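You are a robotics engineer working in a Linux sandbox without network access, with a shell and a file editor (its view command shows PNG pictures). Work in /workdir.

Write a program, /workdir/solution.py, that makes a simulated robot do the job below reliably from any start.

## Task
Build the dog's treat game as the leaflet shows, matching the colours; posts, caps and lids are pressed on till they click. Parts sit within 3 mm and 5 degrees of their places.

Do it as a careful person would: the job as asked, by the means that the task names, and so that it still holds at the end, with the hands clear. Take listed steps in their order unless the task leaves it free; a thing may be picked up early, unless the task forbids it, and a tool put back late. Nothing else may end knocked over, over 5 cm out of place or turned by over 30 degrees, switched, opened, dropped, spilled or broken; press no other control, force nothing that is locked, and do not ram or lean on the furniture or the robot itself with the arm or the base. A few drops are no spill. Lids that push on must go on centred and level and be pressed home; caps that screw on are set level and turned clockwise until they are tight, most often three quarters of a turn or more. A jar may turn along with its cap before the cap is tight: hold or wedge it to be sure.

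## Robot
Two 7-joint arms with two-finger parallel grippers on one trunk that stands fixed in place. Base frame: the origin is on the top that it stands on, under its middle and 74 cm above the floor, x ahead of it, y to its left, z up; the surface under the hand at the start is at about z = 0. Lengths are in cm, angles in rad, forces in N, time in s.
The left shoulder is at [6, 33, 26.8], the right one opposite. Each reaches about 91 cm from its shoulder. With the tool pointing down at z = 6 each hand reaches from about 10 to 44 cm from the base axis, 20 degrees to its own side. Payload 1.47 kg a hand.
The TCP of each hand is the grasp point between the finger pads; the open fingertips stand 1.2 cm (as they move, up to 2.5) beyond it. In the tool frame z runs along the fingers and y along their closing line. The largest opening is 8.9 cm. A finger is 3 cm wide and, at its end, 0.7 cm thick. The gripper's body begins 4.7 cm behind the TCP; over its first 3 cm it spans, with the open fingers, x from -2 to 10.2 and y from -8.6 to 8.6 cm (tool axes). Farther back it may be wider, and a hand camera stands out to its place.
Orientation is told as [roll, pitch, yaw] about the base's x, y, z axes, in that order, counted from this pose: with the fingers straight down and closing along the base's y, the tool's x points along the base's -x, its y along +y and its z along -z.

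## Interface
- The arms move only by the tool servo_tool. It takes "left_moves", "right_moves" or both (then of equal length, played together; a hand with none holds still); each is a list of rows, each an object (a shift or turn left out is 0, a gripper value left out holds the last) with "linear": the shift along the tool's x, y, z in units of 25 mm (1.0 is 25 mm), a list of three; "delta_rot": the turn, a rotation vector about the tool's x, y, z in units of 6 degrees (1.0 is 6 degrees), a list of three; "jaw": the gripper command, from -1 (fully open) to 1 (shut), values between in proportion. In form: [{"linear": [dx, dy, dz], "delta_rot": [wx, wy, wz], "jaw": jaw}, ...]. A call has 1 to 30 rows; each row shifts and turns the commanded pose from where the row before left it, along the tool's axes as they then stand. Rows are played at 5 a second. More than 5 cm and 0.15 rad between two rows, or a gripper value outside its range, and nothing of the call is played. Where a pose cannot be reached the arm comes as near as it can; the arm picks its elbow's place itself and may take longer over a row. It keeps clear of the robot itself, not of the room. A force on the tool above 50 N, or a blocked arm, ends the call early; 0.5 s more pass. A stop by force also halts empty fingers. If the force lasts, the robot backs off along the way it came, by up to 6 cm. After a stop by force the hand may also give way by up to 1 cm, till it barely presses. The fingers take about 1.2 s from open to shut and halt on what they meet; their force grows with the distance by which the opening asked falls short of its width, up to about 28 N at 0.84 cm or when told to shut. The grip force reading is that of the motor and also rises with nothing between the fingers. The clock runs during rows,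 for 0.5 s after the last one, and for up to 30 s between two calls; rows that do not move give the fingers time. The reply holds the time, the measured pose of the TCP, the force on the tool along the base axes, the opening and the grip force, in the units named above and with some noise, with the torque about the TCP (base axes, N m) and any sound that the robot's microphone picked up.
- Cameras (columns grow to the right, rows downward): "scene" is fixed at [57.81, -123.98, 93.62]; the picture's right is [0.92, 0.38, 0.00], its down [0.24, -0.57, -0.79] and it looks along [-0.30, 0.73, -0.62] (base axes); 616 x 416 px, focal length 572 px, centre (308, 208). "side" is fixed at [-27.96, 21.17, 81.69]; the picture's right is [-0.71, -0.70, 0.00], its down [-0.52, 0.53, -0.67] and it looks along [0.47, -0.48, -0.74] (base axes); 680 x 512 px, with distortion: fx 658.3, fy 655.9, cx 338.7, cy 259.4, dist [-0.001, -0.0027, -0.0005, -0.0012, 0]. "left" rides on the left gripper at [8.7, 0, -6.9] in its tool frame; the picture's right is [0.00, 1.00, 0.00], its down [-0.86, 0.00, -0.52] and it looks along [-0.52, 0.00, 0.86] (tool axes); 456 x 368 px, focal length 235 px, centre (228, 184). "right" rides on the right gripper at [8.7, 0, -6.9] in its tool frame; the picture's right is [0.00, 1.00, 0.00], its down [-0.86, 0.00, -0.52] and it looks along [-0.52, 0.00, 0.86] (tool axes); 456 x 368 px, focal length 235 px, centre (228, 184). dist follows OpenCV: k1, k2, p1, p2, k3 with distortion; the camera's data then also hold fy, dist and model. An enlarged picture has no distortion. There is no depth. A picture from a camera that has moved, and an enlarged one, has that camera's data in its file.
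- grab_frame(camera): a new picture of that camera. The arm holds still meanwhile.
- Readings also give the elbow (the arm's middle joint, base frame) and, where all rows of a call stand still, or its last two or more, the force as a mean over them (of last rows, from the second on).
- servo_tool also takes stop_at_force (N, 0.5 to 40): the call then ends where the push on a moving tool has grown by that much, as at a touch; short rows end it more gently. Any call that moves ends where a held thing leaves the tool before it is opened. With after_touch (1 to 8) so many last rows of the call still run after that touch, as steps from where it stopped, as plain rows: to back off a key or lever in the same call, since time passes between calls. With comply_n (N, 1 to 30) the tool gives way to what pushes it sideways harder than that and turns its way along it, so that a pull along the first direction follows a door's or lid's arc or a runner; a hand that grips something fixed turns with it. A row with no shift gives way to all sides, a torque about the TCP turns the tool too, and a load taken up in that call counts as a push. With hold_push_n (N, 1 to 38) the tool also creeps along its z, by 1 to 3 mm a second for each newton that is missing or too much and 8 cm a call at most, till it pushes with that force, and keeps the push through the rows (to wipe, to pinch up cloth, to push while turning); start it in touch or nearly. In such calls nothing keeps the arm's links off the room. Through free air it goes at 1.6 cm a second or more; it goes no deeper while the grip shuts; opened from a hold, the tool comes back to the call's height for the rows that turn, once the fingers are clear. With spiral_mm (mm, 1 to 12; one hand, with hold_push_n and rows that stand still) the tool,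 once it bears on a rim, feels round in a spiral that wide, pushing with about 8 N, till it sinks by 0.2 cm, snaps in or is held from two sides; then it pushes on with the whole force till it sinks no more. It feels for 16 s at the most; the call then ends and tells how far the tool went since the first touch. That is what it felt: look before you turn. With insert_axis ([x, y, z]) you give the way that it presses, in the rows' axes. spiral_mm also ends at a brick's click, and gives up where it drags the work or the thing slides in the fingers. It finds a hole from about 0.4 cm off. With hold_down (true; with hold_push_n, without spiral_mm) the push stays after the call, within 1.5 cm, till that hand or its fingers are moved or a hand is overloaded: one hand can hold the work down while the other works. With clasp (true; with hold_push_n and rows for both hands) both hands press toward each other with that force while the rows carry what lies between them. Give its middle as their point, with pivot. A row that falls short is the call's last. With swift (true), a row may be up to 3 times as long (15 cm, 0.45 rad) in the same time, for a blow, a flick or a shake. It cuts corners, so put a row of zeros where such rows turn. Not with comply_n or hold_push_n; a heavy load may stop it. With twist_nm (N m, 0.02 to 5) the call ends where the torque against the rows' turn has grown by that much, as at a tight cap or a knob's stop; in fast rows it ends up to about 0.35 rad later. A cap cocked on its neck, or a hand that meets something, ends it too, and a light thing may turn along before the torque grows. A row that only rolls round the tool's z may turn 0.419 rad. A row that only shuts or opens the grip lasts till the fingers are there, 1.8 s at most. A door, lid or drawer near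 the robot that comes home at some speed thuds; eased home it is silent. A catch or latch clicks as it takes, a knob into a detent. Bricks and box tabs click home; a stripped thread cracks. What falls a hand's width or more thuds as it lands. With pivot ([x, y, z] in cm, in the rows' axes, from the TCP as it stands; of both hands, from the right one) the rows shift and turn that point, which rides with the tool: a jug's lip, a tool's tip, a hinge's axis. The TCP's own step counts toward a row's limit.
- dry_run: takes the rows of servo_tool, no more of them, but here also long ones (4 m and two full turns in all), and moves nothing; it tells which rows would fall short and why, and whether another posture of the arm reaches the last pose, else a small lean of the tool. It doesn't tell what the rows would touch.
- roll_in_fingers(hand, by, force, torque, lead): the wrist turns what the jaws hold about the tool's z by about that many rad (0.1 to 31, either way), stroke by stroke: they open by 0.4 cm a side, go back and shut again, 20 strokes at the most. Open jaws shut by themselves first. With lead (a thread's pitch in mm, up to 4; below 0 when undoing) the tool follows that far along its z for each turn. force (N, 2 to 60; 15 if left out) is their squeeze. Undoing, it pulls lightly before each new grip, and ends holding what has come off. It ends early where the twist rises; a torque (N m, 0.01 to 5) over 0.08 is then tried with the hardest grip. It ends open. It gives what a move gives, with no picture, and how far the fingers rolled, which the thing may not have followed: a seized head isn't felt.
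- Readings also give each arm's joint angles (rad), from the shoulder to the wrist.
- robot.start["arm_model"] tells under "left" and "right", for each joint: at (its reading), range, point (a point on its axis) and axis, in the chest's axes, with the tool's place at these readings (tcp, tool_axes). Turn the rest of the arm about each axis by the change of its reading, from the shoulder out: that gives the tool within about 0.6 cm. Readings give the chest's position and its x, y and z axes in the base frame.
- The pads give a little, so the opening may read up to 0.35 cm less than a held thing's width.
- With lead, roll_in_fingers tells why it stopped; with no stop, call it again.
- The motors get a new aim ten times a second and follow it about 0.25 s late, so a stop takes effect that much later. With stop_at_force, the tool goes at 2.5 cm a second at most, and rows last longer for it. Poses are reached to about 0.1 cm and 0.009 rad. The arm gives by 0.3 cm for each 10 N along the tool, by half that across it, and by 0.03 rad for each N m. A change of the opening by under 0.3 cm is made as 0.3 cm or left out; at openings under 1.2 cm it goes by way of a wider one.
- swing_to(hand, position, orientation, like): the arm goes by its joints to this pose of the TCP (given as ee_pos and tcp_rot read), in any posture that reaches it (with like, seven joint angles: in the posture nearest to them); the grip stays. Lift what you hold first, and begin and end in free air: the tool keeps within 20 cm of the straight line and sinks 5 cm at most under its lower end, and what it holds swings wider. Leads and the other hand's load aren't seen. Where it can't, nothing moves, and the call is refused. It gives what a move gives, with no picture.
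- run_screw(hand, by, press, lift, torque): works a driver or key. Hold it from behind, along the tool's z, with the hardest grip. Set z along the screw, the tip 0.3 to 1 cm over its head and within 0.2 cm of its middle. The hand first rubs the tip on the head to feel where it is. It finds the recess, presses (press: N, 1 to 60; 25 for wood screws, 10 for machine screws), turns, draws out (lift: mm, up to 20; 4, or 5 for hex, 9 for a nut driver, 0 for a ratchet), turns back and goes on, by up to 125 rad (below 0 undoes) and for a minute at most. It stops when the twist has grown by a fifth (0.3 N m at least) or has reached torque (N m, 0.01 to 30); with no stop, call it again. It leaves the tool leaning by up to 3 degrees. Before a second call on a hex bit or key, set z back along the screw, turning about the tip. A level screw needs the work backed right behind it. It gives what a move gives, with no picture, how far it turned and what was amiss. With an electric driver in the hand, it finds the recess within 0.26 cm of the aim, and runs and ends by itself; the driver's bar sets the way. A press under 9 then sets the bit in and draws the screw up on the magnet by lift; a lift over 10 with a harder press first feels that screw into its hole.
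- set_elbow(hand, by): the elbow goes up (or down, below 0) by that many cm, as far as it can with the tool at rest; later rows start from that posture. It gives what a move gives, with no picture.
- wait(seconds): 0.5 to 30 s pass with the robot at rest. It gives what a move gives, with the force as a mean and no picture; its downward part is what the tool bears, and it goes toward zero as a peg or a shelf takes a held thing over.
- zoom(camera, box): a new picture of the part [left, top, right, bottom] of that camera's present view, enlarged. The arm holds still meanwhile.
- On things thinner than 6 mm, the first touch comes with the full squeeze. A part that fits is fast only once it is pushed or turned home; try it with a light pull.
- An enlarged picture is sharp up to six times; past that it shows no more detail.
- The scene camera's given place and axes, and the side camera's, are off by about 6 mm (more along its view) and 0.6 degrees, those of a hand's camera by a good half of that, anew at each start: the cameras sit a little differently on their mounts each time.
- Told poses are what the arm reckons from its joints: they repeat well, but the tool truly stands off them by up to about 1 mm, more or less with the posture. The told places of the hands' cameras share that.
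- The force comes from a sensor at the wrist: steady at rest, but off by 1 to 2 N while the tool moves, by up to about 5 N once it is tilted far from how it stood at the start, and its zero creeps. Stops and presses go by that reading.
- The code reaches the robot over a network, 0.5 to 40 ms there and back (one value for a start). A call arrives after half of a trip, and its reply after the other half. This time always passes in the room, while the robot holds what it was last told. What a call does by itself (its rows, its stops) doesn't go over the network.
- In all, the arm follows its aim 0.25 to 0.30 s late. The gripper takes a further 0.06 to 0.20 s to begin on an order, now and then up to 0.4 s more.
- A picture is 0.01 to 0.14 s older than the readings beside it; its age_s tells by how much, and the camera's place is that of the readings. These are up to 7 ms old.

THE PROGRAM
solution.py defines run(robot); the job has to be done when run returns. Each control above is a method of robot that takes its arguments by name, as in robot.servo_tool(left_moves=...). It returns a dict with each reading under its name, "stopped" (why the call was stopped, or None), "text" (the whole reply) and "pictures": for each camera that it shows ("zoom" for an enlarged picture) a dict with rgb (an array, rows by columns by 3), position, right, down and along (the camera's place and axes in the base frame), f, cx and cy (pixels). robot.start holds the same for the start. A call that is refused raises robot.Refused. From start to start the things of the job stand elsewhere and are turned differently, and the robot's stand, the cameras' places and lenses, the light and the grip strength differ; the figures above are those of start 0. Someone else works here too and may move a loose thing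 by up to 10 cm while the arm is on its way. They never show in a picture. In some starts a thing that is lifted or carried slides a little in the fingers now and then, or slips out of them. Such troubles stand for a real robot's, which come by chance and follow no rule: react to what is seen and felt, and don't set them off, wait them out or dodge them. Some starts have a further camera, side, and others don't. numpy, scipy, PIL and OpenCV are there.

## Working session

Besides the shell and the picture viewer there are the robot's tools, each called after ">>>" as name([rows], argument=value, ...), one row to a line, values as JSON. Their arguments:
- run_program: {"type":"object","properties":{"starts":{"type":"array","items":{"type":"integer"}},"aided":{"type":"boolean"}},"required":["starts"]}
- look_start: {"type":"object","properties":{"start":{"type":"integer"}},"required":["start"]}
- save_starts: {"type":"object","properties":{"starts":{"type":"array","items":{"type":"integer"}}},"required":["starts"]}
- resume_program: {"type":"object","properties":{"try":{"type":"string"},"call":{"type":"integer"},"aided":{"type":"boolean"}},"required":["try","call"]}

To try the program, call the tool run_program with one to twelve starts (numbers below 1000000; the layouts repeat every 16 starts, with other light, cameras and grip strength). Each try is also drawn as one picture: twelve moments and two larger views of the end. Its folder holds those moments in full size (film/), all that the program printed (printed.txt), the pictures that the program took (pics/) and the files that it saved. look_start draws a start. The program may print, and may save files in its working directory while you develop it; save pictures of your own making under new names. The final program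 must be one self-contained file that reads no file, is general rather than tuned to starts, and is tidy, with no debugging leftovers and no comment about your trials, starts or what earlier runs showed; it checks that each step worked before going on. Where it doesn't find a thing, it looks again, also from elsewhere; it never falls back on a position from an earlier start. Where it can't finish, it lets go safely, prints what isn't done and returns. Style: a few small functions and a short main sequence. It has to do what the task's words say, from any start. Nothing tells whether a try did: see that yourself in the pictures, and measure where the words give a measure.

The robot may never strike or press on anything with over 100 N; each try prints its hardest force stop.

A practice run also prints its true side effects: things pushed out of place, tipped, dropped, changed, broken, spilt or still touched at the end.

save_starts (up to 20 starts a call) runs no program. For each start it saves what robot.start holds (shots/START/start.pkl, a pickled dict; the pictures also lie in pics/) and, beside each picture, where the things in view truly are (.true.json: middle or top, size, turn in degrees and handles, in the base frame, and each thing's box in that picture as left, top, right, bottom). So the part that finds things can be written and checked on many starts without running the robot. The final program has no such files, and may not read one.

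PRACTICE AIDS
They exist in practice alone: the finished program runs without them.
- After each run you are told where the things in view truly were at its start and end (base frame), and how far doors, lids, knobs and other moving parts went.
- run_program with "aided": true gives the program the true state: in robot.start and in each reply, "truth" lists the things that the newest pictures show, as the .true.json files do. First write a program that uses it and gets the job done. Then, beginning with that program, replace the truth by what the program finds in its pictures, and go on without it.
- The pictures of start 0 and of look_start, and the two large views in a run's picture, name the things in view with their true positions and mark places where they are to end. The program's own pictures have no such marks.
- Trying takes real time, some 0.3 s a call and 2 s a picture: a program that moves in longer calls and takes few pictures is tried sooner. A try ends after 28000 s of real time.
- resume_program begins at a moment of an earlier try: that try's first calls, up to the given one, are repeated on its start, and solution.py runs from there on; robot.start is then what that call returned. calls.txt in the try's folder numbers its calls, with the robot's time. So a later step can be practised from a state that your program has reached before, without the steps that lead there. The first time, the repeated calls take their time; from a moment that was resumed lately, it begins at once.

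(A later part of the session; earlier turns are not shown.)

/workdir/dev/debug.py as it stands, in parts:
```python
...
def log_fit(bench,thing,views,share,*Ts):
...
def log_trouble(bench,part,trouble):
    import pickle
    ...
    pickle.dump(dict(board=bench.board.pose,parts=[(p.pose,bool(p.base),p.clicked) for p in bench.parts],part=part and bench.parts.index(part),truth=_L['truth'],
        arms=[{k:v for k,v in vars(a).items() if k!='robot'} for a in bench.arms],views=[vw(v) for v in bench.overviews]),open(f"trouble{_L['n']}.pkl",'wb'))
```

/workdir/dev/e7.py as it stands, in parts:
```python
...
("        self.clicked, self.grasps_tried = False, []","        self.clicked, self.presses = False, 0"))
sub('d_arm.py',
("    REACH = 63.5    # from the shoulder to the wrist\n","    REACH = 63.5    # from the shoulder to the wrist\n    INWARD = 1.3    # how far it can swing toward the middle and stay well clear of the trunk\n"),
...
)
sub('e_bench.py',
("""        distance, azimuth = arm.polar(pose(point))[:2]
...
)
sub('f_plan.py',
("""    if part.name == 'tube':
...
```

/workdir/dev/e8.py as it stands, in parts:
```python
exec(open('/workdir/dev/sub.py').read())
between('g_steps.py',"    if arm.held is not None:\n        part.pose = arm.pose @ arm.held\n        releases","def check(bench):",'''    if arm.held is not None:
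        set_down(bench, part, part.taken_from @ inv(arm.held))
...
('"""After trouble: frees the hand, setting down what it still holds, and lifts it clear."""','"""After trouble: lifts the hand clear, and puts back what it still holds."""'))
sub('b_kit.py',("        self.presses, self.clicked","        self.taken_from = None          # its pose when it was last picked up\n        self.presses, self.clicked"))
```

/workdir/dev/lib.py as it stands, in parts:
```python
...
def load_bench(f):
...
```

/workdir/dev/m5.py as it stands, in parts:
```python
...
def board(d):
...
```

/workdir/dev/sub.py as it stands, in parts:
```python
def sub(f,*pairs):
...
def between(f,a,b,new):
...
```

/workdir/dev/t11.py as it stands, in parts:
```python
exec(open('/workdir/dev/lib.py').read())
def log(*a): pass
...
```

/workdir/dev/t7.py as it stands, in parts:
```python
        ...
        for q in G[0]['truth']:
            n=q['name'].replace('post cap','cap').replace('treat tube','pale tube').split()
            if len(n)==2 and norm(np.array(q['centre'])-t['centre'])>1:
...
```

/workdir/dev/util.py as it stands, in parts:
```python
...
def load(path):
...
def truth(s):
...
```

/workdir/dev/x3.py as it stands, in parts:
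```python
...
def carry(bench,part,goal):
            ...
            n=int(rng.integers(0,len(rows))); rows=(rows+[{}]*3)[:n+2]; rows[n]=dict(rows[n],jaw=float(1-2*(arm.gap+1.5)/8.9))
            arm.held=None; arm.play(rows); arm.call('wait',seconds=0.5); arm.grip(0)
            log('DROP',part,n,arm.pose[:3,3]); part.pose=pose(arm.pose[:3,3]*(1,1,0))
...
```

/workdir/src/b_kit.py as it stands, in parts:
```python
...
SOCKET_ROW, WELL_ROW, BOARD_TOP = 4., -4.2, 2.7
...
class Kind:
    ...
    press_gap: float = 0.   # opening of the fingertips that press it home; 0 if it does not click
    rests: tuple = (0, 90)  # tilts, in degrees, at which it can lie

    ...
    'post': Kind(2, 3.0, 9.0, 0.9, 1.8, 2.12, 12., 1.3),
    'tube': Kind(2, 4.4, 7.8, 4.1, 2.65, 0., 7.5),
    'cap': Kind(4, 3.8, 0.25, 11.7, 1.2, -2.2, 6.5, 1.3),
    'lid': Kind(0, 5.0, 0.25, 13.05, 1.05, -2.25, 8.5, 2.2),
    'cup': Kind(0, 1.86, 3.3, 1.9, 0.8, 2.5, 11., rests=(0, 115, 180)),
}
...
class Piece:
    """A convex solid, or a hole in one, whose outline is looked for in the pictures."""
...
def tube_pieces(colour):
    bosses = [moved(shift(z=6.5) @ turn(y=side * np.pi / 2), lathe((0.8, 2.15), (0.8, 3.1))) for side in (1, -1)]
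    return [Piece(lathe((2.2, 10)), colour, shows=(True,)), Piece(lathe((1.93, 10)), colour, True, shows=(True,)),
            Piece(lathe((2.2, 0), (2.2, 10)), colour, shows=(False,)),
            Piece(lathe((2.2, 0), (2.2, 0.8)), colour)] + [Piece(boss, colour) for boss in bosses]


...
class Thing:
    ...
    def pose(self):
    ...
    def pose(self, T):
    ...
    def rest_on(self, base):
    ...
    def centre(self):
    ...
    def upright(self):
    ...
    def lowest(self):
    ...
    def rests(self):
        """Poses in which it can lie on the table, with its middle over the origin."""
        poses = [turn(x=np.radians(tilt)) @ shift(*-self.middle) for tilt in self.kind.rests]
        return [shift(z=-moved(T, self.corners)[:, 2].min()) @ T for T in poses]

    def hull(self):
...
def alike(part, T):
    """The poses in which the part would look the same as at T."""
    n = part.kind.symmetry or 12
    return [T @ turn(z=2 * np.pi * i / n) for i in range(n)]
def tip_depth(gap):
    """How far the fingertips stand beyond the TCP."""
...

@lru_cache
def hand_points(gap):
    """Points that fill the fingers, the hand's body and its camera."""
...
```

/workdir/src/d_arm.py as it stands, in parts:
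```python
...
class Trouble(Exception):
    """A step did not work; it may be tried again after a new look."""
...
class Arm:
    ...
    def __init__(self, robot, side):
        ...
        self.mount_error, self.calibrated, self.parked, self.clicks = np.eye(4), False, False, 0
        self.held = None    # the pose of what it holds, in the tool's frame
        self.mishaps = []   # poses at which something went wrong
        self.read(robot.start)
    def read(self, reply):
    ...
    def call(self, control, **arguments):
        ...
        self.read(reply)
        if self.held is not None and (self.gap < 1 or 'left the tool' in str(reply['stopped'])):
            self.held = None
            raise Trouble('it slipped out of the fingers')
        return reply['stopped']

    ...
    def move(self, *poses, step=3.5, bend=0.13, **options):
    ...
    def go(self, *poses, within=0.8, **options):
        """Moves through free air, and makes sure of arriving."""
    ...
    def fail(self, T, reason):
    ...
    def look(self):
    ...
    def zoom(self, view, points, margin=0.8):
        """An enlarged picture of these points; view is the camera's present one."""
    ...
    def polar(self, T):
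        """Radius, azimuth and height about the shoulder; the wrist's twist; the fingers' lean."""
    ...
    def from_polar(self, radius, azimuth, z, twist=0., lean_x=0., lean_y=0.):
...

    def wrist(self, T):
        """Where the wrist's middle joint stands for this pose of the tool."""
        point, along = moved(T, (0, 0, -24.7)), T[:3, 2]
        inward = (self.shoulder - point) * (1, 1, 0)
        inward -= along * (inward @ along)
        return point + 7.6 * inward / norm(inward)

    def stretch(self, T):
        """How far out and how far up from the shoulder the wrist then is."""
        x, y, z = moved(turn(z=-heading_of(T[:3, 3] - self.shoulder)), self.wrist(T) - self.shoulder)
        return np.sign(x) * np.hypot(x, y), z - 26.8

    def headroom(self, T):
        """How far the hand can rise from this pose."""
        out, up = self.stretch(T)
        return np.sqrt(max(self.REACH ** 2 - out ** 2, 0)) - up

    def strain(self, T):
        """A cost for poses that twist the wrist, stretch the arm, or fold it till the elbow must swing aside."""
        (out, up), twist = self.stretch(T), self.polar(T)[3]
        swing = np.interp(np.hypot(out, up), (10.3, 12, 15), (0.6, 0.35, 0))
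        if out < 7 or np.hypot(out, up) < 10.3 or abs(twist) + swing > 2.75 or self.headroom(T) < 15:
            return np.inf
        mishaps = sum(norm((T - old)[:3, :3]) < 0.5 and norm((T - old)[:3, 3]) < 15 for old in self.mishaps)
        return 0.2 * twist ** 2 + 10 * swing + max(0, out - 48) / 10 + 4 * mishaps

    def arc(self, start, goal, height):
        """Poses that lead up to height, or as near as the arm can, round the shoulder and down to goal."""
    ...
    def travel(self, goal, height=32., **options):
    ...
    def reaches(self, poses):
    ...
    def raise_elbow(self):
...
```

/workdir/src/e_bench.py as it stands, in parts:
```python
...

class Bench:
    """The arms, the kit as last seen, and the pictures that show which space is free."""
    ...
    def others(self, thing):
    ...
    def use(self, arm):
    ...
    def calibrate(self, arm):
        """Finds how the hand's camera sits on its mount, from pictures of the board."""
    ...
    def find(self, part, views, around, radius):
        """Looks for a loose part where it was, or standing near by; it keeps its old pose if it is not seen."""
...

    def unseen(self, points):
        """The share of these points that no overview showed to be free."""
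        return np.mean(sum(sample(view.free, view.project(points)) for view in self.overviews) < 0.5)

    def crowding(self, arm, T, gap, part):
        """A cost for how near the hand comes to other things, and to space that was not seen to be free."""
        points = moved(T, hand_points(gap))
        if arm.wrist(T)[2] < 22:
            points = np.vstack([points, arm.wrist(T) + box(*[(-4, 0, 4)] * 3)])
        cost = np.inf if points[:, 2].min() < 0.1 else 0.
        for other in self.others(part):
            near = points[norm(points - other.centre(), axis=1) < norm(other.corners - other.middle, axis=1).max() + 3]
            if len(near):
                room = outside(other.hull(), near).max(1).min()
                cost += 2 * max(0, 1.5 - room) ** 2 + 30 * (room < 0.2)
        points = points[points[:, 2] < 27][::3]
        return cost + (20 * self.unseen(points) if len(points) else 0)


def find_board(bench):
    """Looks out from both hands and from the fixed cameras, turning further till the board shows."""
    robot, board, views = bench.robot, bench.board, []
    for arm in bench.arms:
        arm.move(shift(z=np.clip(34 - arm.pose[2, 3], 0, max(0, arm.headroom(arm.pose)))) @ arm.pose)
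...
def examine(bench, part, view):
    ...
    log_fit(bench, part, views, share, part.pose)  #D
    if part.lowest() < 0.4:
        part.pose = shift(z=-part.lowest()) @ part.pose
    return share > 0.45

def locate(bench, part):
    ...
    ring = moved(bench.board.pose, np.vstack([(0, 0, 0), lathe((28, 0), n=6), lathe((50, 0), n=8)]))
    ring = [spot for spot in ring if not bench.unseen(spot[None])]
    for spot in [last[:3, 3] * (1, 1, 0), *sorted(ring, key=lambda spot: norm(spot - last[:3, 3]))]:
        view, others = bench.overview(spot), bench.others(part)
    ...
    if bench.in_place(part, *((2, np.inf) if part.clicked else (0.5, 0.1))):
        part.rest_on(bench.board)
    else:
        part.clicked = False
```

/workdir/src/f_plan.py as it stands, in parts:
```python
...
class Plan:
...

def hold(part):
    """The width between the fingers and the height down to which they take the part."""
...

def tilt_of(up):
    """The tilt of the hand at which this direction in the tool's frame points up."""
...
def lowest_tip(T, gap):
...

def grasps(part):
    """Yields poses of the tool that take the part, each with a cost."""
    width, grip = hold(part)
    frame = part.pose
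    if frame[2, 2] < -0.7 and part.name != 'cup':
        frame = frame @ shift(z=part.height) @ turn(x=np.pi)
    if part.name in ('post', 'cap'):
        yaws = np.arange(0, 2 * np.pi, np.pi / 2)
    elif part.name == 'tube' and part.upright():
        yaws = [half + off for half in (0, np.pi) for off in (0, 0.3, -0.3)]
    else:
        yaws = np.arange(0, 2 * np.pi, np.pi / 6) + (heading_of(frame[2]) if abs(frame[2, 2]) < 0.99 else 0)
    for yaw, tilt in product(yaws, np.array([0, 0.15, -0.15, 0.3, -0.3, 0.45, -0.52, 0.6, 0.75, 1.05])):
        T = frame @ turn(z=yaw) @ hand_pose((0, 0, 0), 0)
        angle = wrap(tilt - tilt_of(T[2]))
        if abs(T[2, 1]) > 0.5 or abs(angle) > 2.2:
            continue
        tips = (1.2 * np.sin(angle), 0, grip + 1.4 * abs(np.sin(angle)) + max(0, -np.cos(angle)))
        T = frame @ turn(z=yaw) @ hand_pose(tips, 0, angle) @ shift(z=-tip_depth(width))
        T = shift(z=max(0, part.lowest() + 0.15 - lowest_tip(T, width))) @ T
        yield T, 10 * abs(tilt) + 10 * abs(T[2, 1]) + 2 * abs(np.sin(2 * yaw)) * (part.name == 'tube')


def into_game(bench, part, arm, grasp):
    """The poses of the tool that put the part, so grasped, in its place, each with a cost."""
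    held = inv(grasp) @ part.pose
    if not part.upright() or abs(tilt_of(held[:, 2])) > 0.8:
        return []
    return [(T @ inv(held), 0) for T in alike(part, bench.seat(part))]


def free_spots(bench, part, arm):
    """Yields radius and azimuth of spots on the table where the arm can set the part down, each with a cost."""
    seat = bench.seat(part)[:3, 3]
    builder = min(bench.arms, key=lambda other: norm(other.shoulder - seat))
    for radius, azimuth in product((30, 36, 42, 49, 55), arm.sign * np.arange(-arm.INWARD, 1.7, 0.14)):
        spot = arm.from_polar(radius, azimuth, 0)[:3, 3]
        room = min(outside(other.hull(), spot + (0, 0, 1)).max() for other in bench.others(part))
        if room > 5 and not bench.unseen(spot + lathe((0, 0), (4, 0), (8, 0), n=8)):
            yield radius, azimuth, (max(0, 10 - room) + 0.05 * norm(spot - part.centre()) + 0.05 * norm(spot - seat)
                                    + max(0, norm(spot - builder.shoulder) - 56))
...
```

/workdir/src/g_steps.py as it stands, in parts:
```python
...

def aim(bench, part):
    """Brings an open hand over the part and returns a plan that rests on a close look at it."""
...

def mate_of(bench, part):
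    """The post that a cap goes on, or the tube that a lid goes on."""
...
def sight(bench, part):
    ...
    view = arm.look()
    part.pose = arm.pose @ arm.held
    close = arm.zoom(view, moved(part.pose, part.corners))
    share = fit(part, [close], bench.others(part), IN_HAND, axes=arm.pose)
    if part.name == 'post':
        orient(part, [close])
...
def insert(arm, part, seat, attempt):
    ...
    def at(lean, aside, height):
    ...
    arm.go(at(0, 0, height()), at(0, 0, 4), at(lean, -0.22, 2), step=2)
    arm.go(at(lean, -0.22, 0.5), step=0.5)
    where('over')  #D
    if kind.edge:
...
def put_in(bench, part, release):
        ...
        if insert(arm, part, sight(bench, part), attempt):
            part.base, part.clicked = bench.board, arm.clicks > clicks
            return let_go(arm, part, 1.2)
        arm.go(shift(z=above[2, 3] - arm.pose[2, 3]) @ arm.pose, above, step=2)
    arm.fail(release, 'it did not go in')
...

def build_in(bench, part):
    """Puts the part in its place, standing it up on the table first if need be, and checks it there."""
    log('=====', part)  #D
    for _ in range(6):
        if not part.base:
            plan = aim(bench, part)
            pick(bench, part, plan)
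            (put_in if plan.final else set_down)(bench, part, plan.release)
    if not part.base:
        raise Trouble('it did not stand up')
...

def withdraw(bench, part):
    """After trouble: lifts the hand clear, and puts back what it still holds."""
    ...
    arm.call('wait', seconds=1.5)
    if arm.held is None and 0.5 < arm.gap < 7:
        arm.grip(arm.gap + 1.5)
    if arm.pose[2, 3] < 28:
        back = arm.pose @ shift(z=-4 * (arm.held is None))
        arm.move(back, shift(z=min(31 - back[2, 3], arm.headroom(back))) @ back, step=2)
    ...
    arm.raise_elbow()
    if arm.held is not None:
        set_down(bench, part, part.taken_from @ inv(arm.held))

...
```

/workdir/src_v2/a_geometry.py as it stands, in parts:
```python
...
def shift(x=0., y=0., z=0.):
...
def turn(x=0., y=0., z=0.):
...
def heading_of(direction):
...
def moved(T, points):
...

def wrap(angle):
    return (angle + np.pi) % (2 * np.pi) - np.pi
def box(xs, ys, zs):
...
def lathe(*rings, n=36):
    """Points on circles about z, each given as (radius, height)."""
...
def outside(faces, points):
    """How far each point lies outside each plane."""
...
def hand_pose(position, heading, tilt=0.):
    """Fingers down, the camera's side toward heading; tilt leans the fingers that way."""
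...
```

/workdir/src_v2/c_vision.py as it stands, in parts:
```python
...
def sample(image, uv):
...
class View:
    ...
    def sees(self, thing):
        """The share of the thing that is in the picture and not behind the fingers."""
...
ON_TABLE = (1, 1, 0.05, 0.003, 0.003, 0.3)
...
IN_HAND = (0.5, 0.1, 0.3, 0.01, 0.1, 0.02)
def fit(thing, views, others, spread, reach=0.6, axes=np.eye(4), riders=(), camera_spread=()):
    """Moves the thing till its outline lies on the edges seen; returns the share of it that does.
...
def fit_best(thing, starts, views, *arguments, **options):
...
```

View /workdir/dev/a.png

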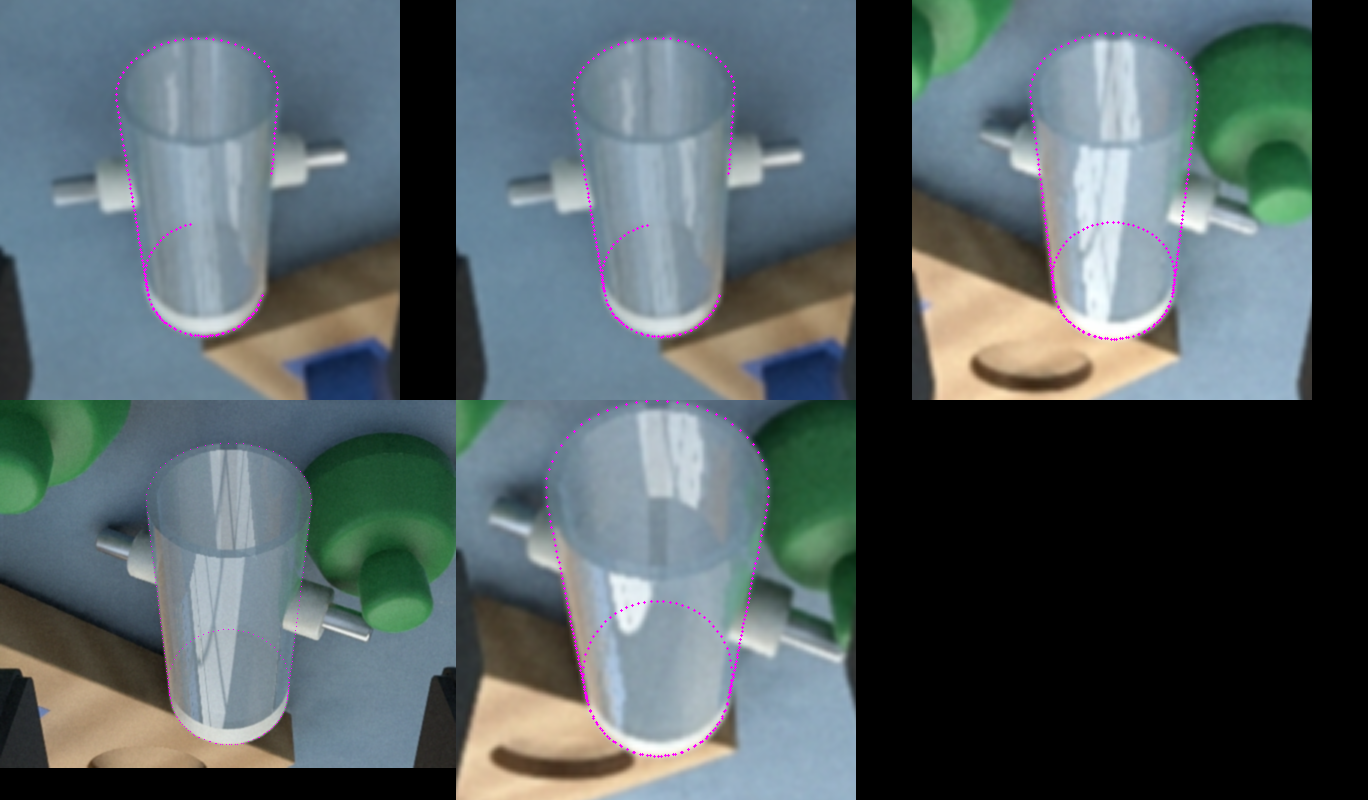

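```bash
cd /workdir; cat > dev/e9.py <<'E'
exec(open('/workdir/dev/sub.py').read())
sub('b_kit.py',
("    'tube': Kind(2, 4.4, 7.8, 4.1, 2.65, 0., 7.5),","    'tube': Kind(2, 4.4, 6.6, 4.1, 2.65, 0., 7.5),"),
("    rests: tuple = (0, 90)  # tilts, in degrees, at which it can lie","    on_side: float = 90.    # its tilt, in degrees, when it has fallen over"),
("2.5, 11., rests=(0, 115, 180)),","2.5, 11., on_side=115.),"),
("""    return [Piece(lathe((2.2, 10)), colour, shows=(True,)), Piece(lathe((1.93, 10)), colour, True, shows=(True,)),
            Piece(lathe((2.2, 0), (2.2, 10)), colour, shows=(False,)),
            Piece(lathe((2.2, 0), (2.2, 0.8)), colour)] + [Piece(boss, colour) for boss in bosses]
""","""    return [Piece(lathe((2.2, 0), (2.2, 0.8)), colour), Piece(lathe((2.2, 0), (2.2, 10)), colour, shows=(False,)),
            Piece(lathe((1.93, 10)), colour, hole=True, shows=(True,)),
            *[Piece(corners, colour, shows=(True,)) for corners in (lathe((2.2, 10)), *bosses)]]
"""),
("""        poses = [turn(x=np.radians(tilt)) @ shift(*-self.middle) for tilt in self.kind.rests]
        return [shift(z=-moved(T, self.corners)[:, 2].min()) @ T for T in poses]
""","""        tilts = (0, self.kind.on_side, 180)[:3 if self.name == 'cup' else 2]
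        poses = [turn(x=np.radians(tilt)) @ shift(*-self.middle) for tilt in tilts]
        return [shift(z=-moved(T, self.corners)[:, 2].min()) @ T for T in poses]

    def settle(self, tolerance):
        \"\"\"Lays it flat on the table or the board, if it is within that angle of a pose in which it can lie.\"\"\"
        up = self.pose[2, :3]
        side = np.pi / 2 * round(heading_of(up) / (np.pi / 2)) if self.name in ('post', 'cap') else heading_of(up)
        ups = [moved(turn(z=side) @ turn(y=tilt), (0, 0, 1)) for tilt in np.radians((0, self.kind.on_side, 180))]
        axis = np.cross(max(ups, key=up.dot), up)
        if norm(axis) < tolerance:
            self.pose = self.pose @ shift(*self.middle) @ turn(*axis) @ shift(*-self.middle)
        level = 0 if self.lowest() < 2 else BOARD_TOP
        if self.lowest() < level + 0.9:
            self.pose = shift(z=level - self.lowest()) @ self.pose
"""),
)
sub('a_geometry.py',("def wrap(angle):",'''def unlike(A, B):
    """How much two poses differ: 1 for 15 cm, or for 20 degrees."""
    return norm((A - B)[:3, 3]) / 15 + norm((A - B)[:3, :3]) / 0.5


def wrap(angle):'''))
between('d_arm.py',"    def wrist(self, T):","    def arc(self",'''    def wrist(self, T):
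        """The pose of the wrist's middle joint for this pose of the tool; it turns about its y."""
        W = T @ shift(z=-24.7)
        return W @ turn(z=heading_of((self.shoulder - W[:3, 3])[:2] @ W[:2, :3])) @ shift(x=7.6)

    def stretch(self, T):
        """How far out and how far up from the shoulder the wrist then is."""
        x, y, z = moved(turn(z=-heading_of(T[:3, 3] - self.shoulder)), self.wrist(T)[:3, 3] - self.shoulder)
        return np.sign(x) * np.hypot(x, y), z - 26.8

    def headroom(self, T):
        """How far the hand can rise from this pose."""
        out, up = self.stretch(T)
        return np.sqrt(max(self.REACH ** 2 - out ** 2, 0)) - up

    def strain(self, T):
        """A cost for poses that twist the wrist, stretch the arm, or fold it till the elbow must swing aside."""
        (out, up), twist = self.stretch(T), self.polar(T)[3]
        swing = np.interp(np.hypot(out, up), (10.3, 12, 15), (0.6, 0.35, 0))
        x, y, _ = moved(T, [(0, 0, -8), (9, 0, -9)]).T     # the hand's body and its camera
        meets_column = any(np.hypot(x - self.shoulder[0], abs(y) - abs(self.shoulder[1])) < (13.8, 10))
        if out < 7 or np.hypot(out, up) < 10.3 or abs(twist) + swing > 2.75 or self.headroom(T) < 15 or meets_column:
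            return np.inf
        mishaps = sum(max(0, 2 - unlike(T, old)) for old in self.mishaps)
        return 0.2 * twist ** 2 + 10 * swing + max(0, out - 48) / 10 + 4 * mishaps

''')
between('e_bench.py',"    def unseen(self, points):","def find_board",'''    def unseen(self, points):
        """Which of these points no overview showed to be free."""
        return sum(sample(view.free, view.project(points)) for view in self.overviews) < 0.5

    def in_the_way(self, points, part):
        """Yields the other things near these points, each with the room that is left."""
        for other in self.others(part):
            near = points[norm(points - other.centre(), axis=1) < norm(other.corners - other.middle, axis=1).max() + 3]
            if len(near):
                yield other, outside(other.hull(), near).max(1).min()

    def crowding(self, arm, T, gap, part):
        """A cost for how near the hand and wrist come to other things, and to space that was not seen to be free."""
        points = np.vstack([moved(T, hand_points(gap)), moved(arm.wrist(T), WRIST_POINTS)])
        if points[:, 2].min() < 0.1:
            return np.inf
        cost = sum(2 * max(0, 1.5 - room) ** 2 + CLASH * (room < 0.2) for _, room in self.in_the_way(points, part))
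        points = points[::3]
        unknown = self.unseen(points) & self.unseen(points * (1, 1, 0)) & (points[:, 2] < 30)
        return cost + min(CLASH, 3 * unknown.sum())


''')
sub('e_bench.py',
("class Bench:","CLASH = 30.     # the cost of a pose in which the hand would touch another thing\n\n\nclass Bench:"),
("""    if part.lowest() < 0.4:
        part.pose = shift(z=-part.lowest()) @ part.pose
""","    part.settle(0.12)\n"),
("    ring = [spot for spot in ring if not bench.unseen(spot[None])]\n","    ring = ring[~bench.unseen(ring)]\n"),
)
sub('b_kit.py',("@lru_cache\ndef hand_points","WRIST_POINTS = box((-4, 0, 4), np.linspace(-9.5, 9.5, 7), (-4, 0, 4))\n\n\n@lru_cache\ndef hand_points"))
between('f_plan.py',"def hold(part):","def tilt_of",'''def width_of(part):
    """A cup is taken by its knob while it stands, else by its rim."""
    return 5. if part.name == 'cup' and not part.upright() else part.kind.width


''')
between('f_plan.py',"def grasps(part):",None,'''def grasps(part):
    """Yields poses of the tool that take the part, each with a cost."""
    frame, width, grips = part.pose, width_of(part), [part.kind.grip]
    if not part.upright():
        grips = {'post': (9., 4.), 'tube': (7.8, 2.3)}.get(part.name, [0.25])[:1 if frame[2, 2] < -0.7 else 2]
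    if frame[2, 2] < -0.7 and part.name != 'cup':
        frame = frame @ shift(z=part.height) @ turn(x=np.pi)
    if part.name in ('post', 'cap'):
        yaws = np.arange(0, 2 * np.pi, np.pi / 2)
    elif part.name == 'tube' and part.upright():
        yaws = [half + off for half in (0, np.pi) for off in (0, 0.3, -0.3)]
    else:
        yaws = np.arange(0, 2 * np.pi, np.pi / 6) + (heading_of(frame[2]) if abs(frame[2, 2]) < 0.99 else 0)
    for grip, yaw, tilt in product(grips, yaws, (0, 0.15, -0.15, 0.3, -0.3, 0.45, -0.52, 0.6, 0.75, 1.05)):
        T = frame @ turn(z=yaw) @ hand_pose((0, 0, 0), 0)
        angle = wrap(tilt - tilt_of(T[2]))
        if abs(T[2, 1]) > 0.45 or abs(angle) > 2.2:
            continue
        tips = (1.2 * np.sin(angle), 0, grip + 1.4 * abs(np.sin(angle)) + max(0, -np.cos(angle)))
        T = frame @ turn(z=yaw) @ hand_pose(tips, 0, angle) @ shift(z=-tip_depth(width))
        T = shift(z=max(0, part.lowest() + 0.25 - lowest_tip(T, width))) @ T
        askew = abs(np.sin(2 * yaw)) if part.name == 'tube' and part.upright() else 0
        yield T, 10 * abs(tilt) + 10 * abs(T[2, 1]) + 2 * askew + 0.5 * (grips[0] - grip)


def before(grasp):
    return grasp @ shift(z=-9)


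def into_game(bench, part, grasp):
    """The poses of the tool that put the part, so grasped, in its place, each with a cost."""
    held = inv(grasp) @ part.pose
    if not part.upright() or abs(tilt_of(held[:, 2])) > 0.8:
        return []
    return [(T @ inv(held), 0) for T in alike(part, bench.seat(part))]


def free_places(bench, part, arm):
    """The best few places on the table where the hand has room to tilt far both ways, each with a cost."""
    seat, places = bench.seat(part)[:3, 3], []
    builder = min(bench.arms, key=lambda other: norm(other.shoulder - seat))
    for radius, azimuth in product((36, 42, 49), arm.sign * np.arange(-arm.INWARD, 1.7, 0.14)):
        spot = arm.from_polar(radius, azimuth, 0)[:3, 3]
        room = min(outside(other.hull(), spot + (0, 0, 1)).max() for other in bench.others(part))
        if room > 5 and not bench.unseen(spot + lathe((0, 0), (4, 0), (8, 0), n=8)).any():
            cost = (max(0, 10 - room) + 0.05 * norm(spot - part.centre()) + 0.05 * norm(spot - seat)
                    + max(0, norm(spot - builder.shoulder) - 56))
            for twist in (1.3, -1.3, 0)[:3 if radius > 45 else 2]:
                place = arm.from_polar(radius, azimuth, 0, twist)
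                tilted = [shift(z=3) @ place @ turn(y=tilt) for tilt in (-0.52, 1.05)]
                more = sum(arm.strain(T) + bench.crowding(arm, T, 7, part) for T in tilted)
                places.append((place, cost + more + abs(twist)))
    return sorted(places, key=lambda place: place[1])[:8]


def onto_table(part, grasp, places):
    """Yields poses of the tool that set the part down, turned toward upright as far as the hand can, with costs."""
    held, now = inv(grasp) @ part.pose, tilt_of(grasp[2])
    needed = wrap(tilt_of(held[:, 2]) - now)
    for turned in (needed, 0, np.pi / 2, -np.pi / 2):
        tilt, left = now + turned, abs(wrap(needed - turned))
        T = hand_pose((0, 0, 0), 0, tilt)
        height = -moved(T @ held, part.corners)[:, 2].min()
        fall = max(0, 0.15 - height - lowest_tip(T, width_of(part)))
        if -1.1 < tilt < 1.1 and fall < 0.8 and (turned == needed or left < abs(needed) + 0.01 > 0.5):
            for place, cost in places:
                yield shift(z=height + fall) @ place @ turn(y=tilt), cost + 12 * left + 5 * fall + 2 * abs(tilt)


def best_plan(bench, part, final, limit, settled):
    """The way to move the part with the most room and the least strain; once settled, the hand would rather stay."""
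    takes = [(cost + arm.strain(T) + 3 * arm.parked - 10 * (settled and unlike(arm.pose, before(T)) < 1), arm, T)
             for T, cost in grasps(part) for arm in bench.arms]
    places = lru_cache(lambda arm: free_places(bench, part, arm))
    best, least, width = None, np.inf, width_of(part)
    for cost, arm, grasp in sorted(takes, key=lambda take: take[0]):
        crowding = max(bench.crowding(arm, T, width + 2, part) for T in (grasp, before(grasp))) if cost < least else limit
        if crowding < limit:
            for release, more in into_game(bench, part, grasp) if final else onto_table(part, grasp, places(arm)):
                total = cost + crowding + more + arm.strain(release)
                if total < least:
                    total += bench.crowding(arm, release, width + 1, part)
                if total < least:
                    best, least = Plan(arm, grasp, release, final), total
    if best: best.total = least  #D
    return best


def plan_move(bench, part, finals, settled):
    """Plans to take the part to its place or, where no hand can do that, to stand it on a better spot."""
    for limit, final in product((CLASH, np.inf), finals):
        for _ in range(8):
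            plan = best_plan(bench, part, final, limit, settled)
            if not plan:
                break
            arm = bench.use(plan.arm)
            way = [*arm.arc(arm.pose, before(plan.grasp), 32), plan.grasp]
            if arm.reaches(way + arm.arc(plan.grasp, plan.release, 30)):
                log('plan', part, arm.side, plan.total, final, arm.polar(plan.grasp), arm.polar(plan.release))  #D
                return plan
            arm.mishaps.append(plan.release if arm.reaches(way) else plan.grasp)
            log('no reach', arm.side, plan.total, arm.polar(plan.grasp), arm.polar(plan.release), arm.mishaps[-1] is plan.grasp)  #D
    raise Trouble('no hand can move it')
''')
sub('b_kit.py',("    n = part.kind.symmetry or 12","    n = part.kind.symmetry or 24"))
between('g_steps.py',"def aim(bench, part):","def mate_of",'''def aim(bench, part, finals):
    """Brings an open hand over the part and returns a plan that rests on a close look at it."""
    plan = plan_move(bench, part, finals, settled=False)
    for _ in range(4):
        arm = plan.arm
        if plan.final and not arm.calibrated:
            bench.calibrate(arm)
        arm.grip(width_of(part) + 2)
        arm.travel(before(plan.grasp))
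        view = arm.look()
        if not bench.find(part, [view], part.centre(), 13):
            raise Trouble('it is not where it was')
        for other in bench.others(part)[1:]:
            if not other.base and view.sees(other) > 0.8:
                bench.find(other, [view], other.centre(), 12)
        close = arm.zoom(view, moved(part.pose, part.corners))
        share = fit(part, [close], bench.others(part), ON_TABLE, reach=0.4)
        orient(part, [close])
        log_fit(bench, part, [close], share)  #D
        plan = plan_move(bench, part, finals, settled=True)
        if share > 0.4 and plan.arm is arm and unlike(arm.pose, before(plan.grasp)) < 1:
            return plan
    raise Trouble('it was not made out')


def pick(bench, part, plan):
    """Takes the part, if a last look still shows it between the fingers, and lifts it a little."""
    arm, width, expected = plan.arm, width_of(part), part.pose
    arm.grip(width + 2)
    arm.go(before(plan.grasp))
    arm.go(plan.grasp @ shift(z=-4), stop_at_force=6)
    share = fit(part, [arm.look()], bench.others(part), ON_TABLE)
    change, part.pose = norm(part.centre() - moved(expected, part.middle)), expected
    log('last look', share, change)  #D
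    if share < 0.3 or change > 0.6:
        raise Trouble('it is not where it was')
    arm.go(plan.grasp, step=0.5, stop_at_force=5)
    arm.grip(0)
    if abs(arm.gap - width) > 0.45:
        arm.fail(plan.grasp, f'the fingers closed to {arm.gap:.1f} cm')
    held, part.taken_from = inv(arm.pose) @ part.pose, part.pose
    arm.load, arm.held = part, shift(y=-moved(held, (0, 0, inv(held)[2, 3]))[1]) @ held
    if arm.move(shift(z=3) @ arm.pose, step=1, stop_at_force=8):
        arm.load = None
        arm.fail(plan.grasp, 'it is stuck')


def carry(bench, part, goal):
    """Carries the part just high enough to clear the kit, and higher where the way was not seen to be free."""
    arm = bench.arm
    height = 17 + norm(moved(arm.held, part.corners), axis=1).max()
    if any(bench.crowding(arm, T, part.kind.width, part) > 1 for T in arm.arc(arm.pose, goal, height)[:-1]):
        height = 33
    log('carry', height)  #D
    arm.travel(goal, height)


def let_go(arm, room):
    arm.load = None
    arm.grip(arm.gap + room)
    arm.go(arm.pose @ shift(z=-4), shift(z=4) @ arm.pose @ shift(z=-4.5), step=2)


def set_down(bench, part, release):
    arm = bench.arm
    carry(bench, part, shift(z=9) @ release)
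    arm.raise_elbow()
    arm.go(shift(z=3) @ release, step=2, stop_at_force=6)
    arm.move(shift(z=-0.3) @ release, step=0.25, stop_at_force=2.5)
    log('set down', (arm.pose - release)[:3, 3], arm.joints)  #D
    part.pose = release @ arm.held
    part.settle(0.7)
    let_go(arm, 1.6)


''')
sub('g_steps.py',
("""    part.pose = arm.pose @ arm.held
    close = arm.zoom(view, moved(part.pose, part.corners))
    share = fit(part, [close], bench.others(part), IN_HAND, axes=arm.pose)
""","""    slid = [shift(z=-way) @ part.pose for way in np.arange(0, part.height - part.kind.grip, 0.8)]
    close = arm.zoom(view, np.vstack([moved(T, part.corners) for T in slid]))
    share = fit_best(part, slid, [close], bench.others(part), IN_HAND, axes=arm.pose)
"""),
("    arm.go(at(lean, -0.22, 0.5), step=0.5)\n","    arm.go(at(lean, -0.22, 0.5), step=0.5, stop_at_force=10)\n"),
("""            part.base, part.clicked = bench.board, arm.clicks > clicks
            return let_go(arm, part, 1.2)
""","""            part.rest_on(bench.board)
            part.clicked = arm.clicks > clicks
            return let_go(arm, 1.2)
"""),
('''def build_in(bench, part):
    """Puts the part in its place, standing it up on the table first if need be, and checks it there."""
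    log('=====', part)  #D
    for _ in range(6):
        if not part.base:
            plan = aim(bench, part)
            pick(bench, part, plan)
            (put_in if plan.final else set_down)(bench, part, plan.release)
''','''def move_on(bench, part):
    """Takes the part to its place or stands it up; where a loose thing is in the fingers' way, moves that instead."""
    plan = aim(bench, part, finals=(True, False))
    fingers = moved(plan.grasp, hand_points(width_of(part) + 2))
    blockers = [other for other, room in bench.in_the_way(fingers, part)
                if room < 0 and not other.base and other is not bench.board]
    if blockers:
        part = blockers[0]
        log('BLOCKER', part)  #D
        plan = aim(bench, part, finals=(False,))
    pick(bench, part, plan)
    (put_in if plan.final else set_down)(bench, part, plan.release)


def build_in(bench, part):
    """Puts the part in its place, presses it home and checks it there."""
    log('=====', part)  #D
    for _ in range(6):
        if not part.base:
            move_on(bench, part)
'''),
("""    if arm.held is None and 0.5 < arm.gap < 7:""","""    if not arm.load and 0.5 < arm.gap < 7:"""),
("shift(z=-4 * (arm.held is None))","shift(z=0 if arm.load else -4)"),
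("""    if arm.held is not None:
        set_down(bench, part, part.taken_from @ inv(arm.held))""","""    if arm.load:
        set_down(bench, arm.load, arm.load.taken_from @ inv(arm.held))"""),
("def withdraw(bench, part):","def withdraw(bench):"),("withdraw(bench, part)","withdraw(bench)"),
)
sub('d_arm.py',
("        self.held = None    # the pose of what it holds, in the tool's frame\n","        self.load = self.held = None    # what it holds, and the pose of that in the tool's frame\n"),
("        self.mishaps = []   # poses","        self.mishaps = []               # poses"),
("""        if self.held is not None and (self.gap < 1 or 'left the tool' in str(reply['stopped'])):
            self.held = None
            raise Trouble('it slipped out of the fingers')
""","""        if self.load and (self.gap < 1 or 'left the tool' in str(reply['stopped'])):
            self.load.pose, self.load = pose(self.pose[:3, 3] * (1, 1, 0)), None
            raise Trouble('it slipped out of the fingers')
        if self.load:
            self.load.pose = self.pose @ self.held
"""))
E
python3 dev/e9.py
sed -i 's/arm.held=None; arm.play(rows)/arm.load=None; arm.play(rows)/' dev/x3.py
sed -i "s/arms=\[{k:v for k,v in vars(a).items() if k!='robot'}/arms=[{k:v for k,v in vars(a).items() if k not in ('robot','load')}/" dev/debug.py
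cat > dev/t4.py <<'E'
exec(open('/workdir/dev/lib.py').read())
def log(*a):
    global last; last=a
class R:
    class Refused(Exception): pass
Arm.read=lambda s,r:None; Arm.reaches=lambda s,p:True; Arm.arc=lambda *a:[]; Arm.park=lambda s,c:setattr(s,'parked',True)
R.start=None
class Free:
    free=np.ones((3,3),np.float32)
    def project(s,p): return np.ones((len(p),2))
for s in map(int,sys.argv[1:]):
    t0=time.time(); b=Bench(R); b.overviews=[Free()]; b.arms[0].parked=True
    f=sorted(glob.glob(f'runs/*_start{s}/trouble1.pkl'))
    if f: b.overviews=load_bench(f[-1])[0].overviews
    for a in b.arms: a.pose=np.eye(4)
    tr=truth(s)
    def P(q): return pose([*q['centre'][:2],0],(0,0,np.radians(q['yaw'])))
    b.board.pose=P([t for t in tr if 'board' in t['name']][0])
    for p in b.parts:
        q=[t for t in tr if t['name'].replace('post cap','cap').replace('treat ','')==str(p)][0]; tr.remove(q); p.pose=P(q)
    out=[]
    for p in b.parts:
        try:
            pl=plan_move(b,p,(True,False),False); pl.arm.parked=False
            if last[3]>2.5 or pl.arm.side=='left' or not pl.final: out.append(f"{p.name}{p.colour[0]}/{pl.arm.side[0]}:{last[3]:.0f}{'' if pl.final else 'TABLE'}(t{np.arccos(min(1,-pl.grasp[2,2])):.2f},w{last[6][3]:.1f})")
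        except Trouble as t: out.append(f'{p}:FAIL')
        p.base=b.board; p.pose=b.seat(p)
    print(s,'*' if f else '',*out,f'{time.time()-t0:.0f}s')
E
(python3 dev/t4.py 0 1 2 3 4 5 6 7 > dev/o1.txt 2>&1 &) ; python3 dev/t4.py 8 9 10 11 12 13 14 15; sleep 5; cat dev/o1.txt
```

```text
8  cupg/r:3(t0.00,w2.6) 3s
9 * cupg/r:3(t0.00,w-2.5) 3s
10 * cupg/r:7(t0.45,w-1.8) cupg/r:7(t0.52,w-1.4) 5s
11  2s
12 * tubep/r:5(t0.00,w1.5) cupg/r:7(t0.45,w-1.7) cupg/r:7(t0.45,w1.8) 4s
13 * cupg/r:4(t0.30,w1.4) cupg/r:9(t0.75,w-1.5) 4s
14 * cupg/r:7(t0.45,w-1.8) cupg/r:8(t0.52,w-1.3) 4s
15  cupg/r:4(t0.00,w2.5) 2s
0  cupg/r:7(t0.30,w1.5) cupg/r:6(t0.30,w-1.4) 4s
1  cupg/r:3(t0.00,w2.5) 3s
2 * tubep/r:4(t0.30,w1.1) cupg/r:4(t0.00,w2.2) cupg/r:5(t0.00,w-0.7) 4s
3 * postr/l:5(t0.00,w0.7) posty/l:6(t0.45,w0.8) postb/l:0(t0.00,w0.9) tubep/l:0(t0.00,w0.7) tubep/r:5(t0.15,w-0.6) capr/l:6(t0.00,w0.7) capy/l:7(t0.45,w0.8) capb/l:3(t0.00,w0.9) lido/l:4(t0.15,w0.7) lido/l:9(t0.60,w0.9) cupg/l:2(t0.00,w1.6) cupg/l:2(t0.15,w1.7) cupg/l:2(t0.00,w1.9) 2s
4  cupg/r:3(t0.00,w2.0) cupg/r:8(t0.60,w-1.5) cupg/r:5(t0.30,w-1.2) 4s
5  cupg/r:3(t0.00,w-0.8) 2s
6  tubep/r:3(t0.30,w1.2) cupg/r:3(t0.00,w2.4) 2s
7 * cupg/r:4(t0.30,w1.2) cupg/r:9(t0.75,w-1.7) 3s
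```

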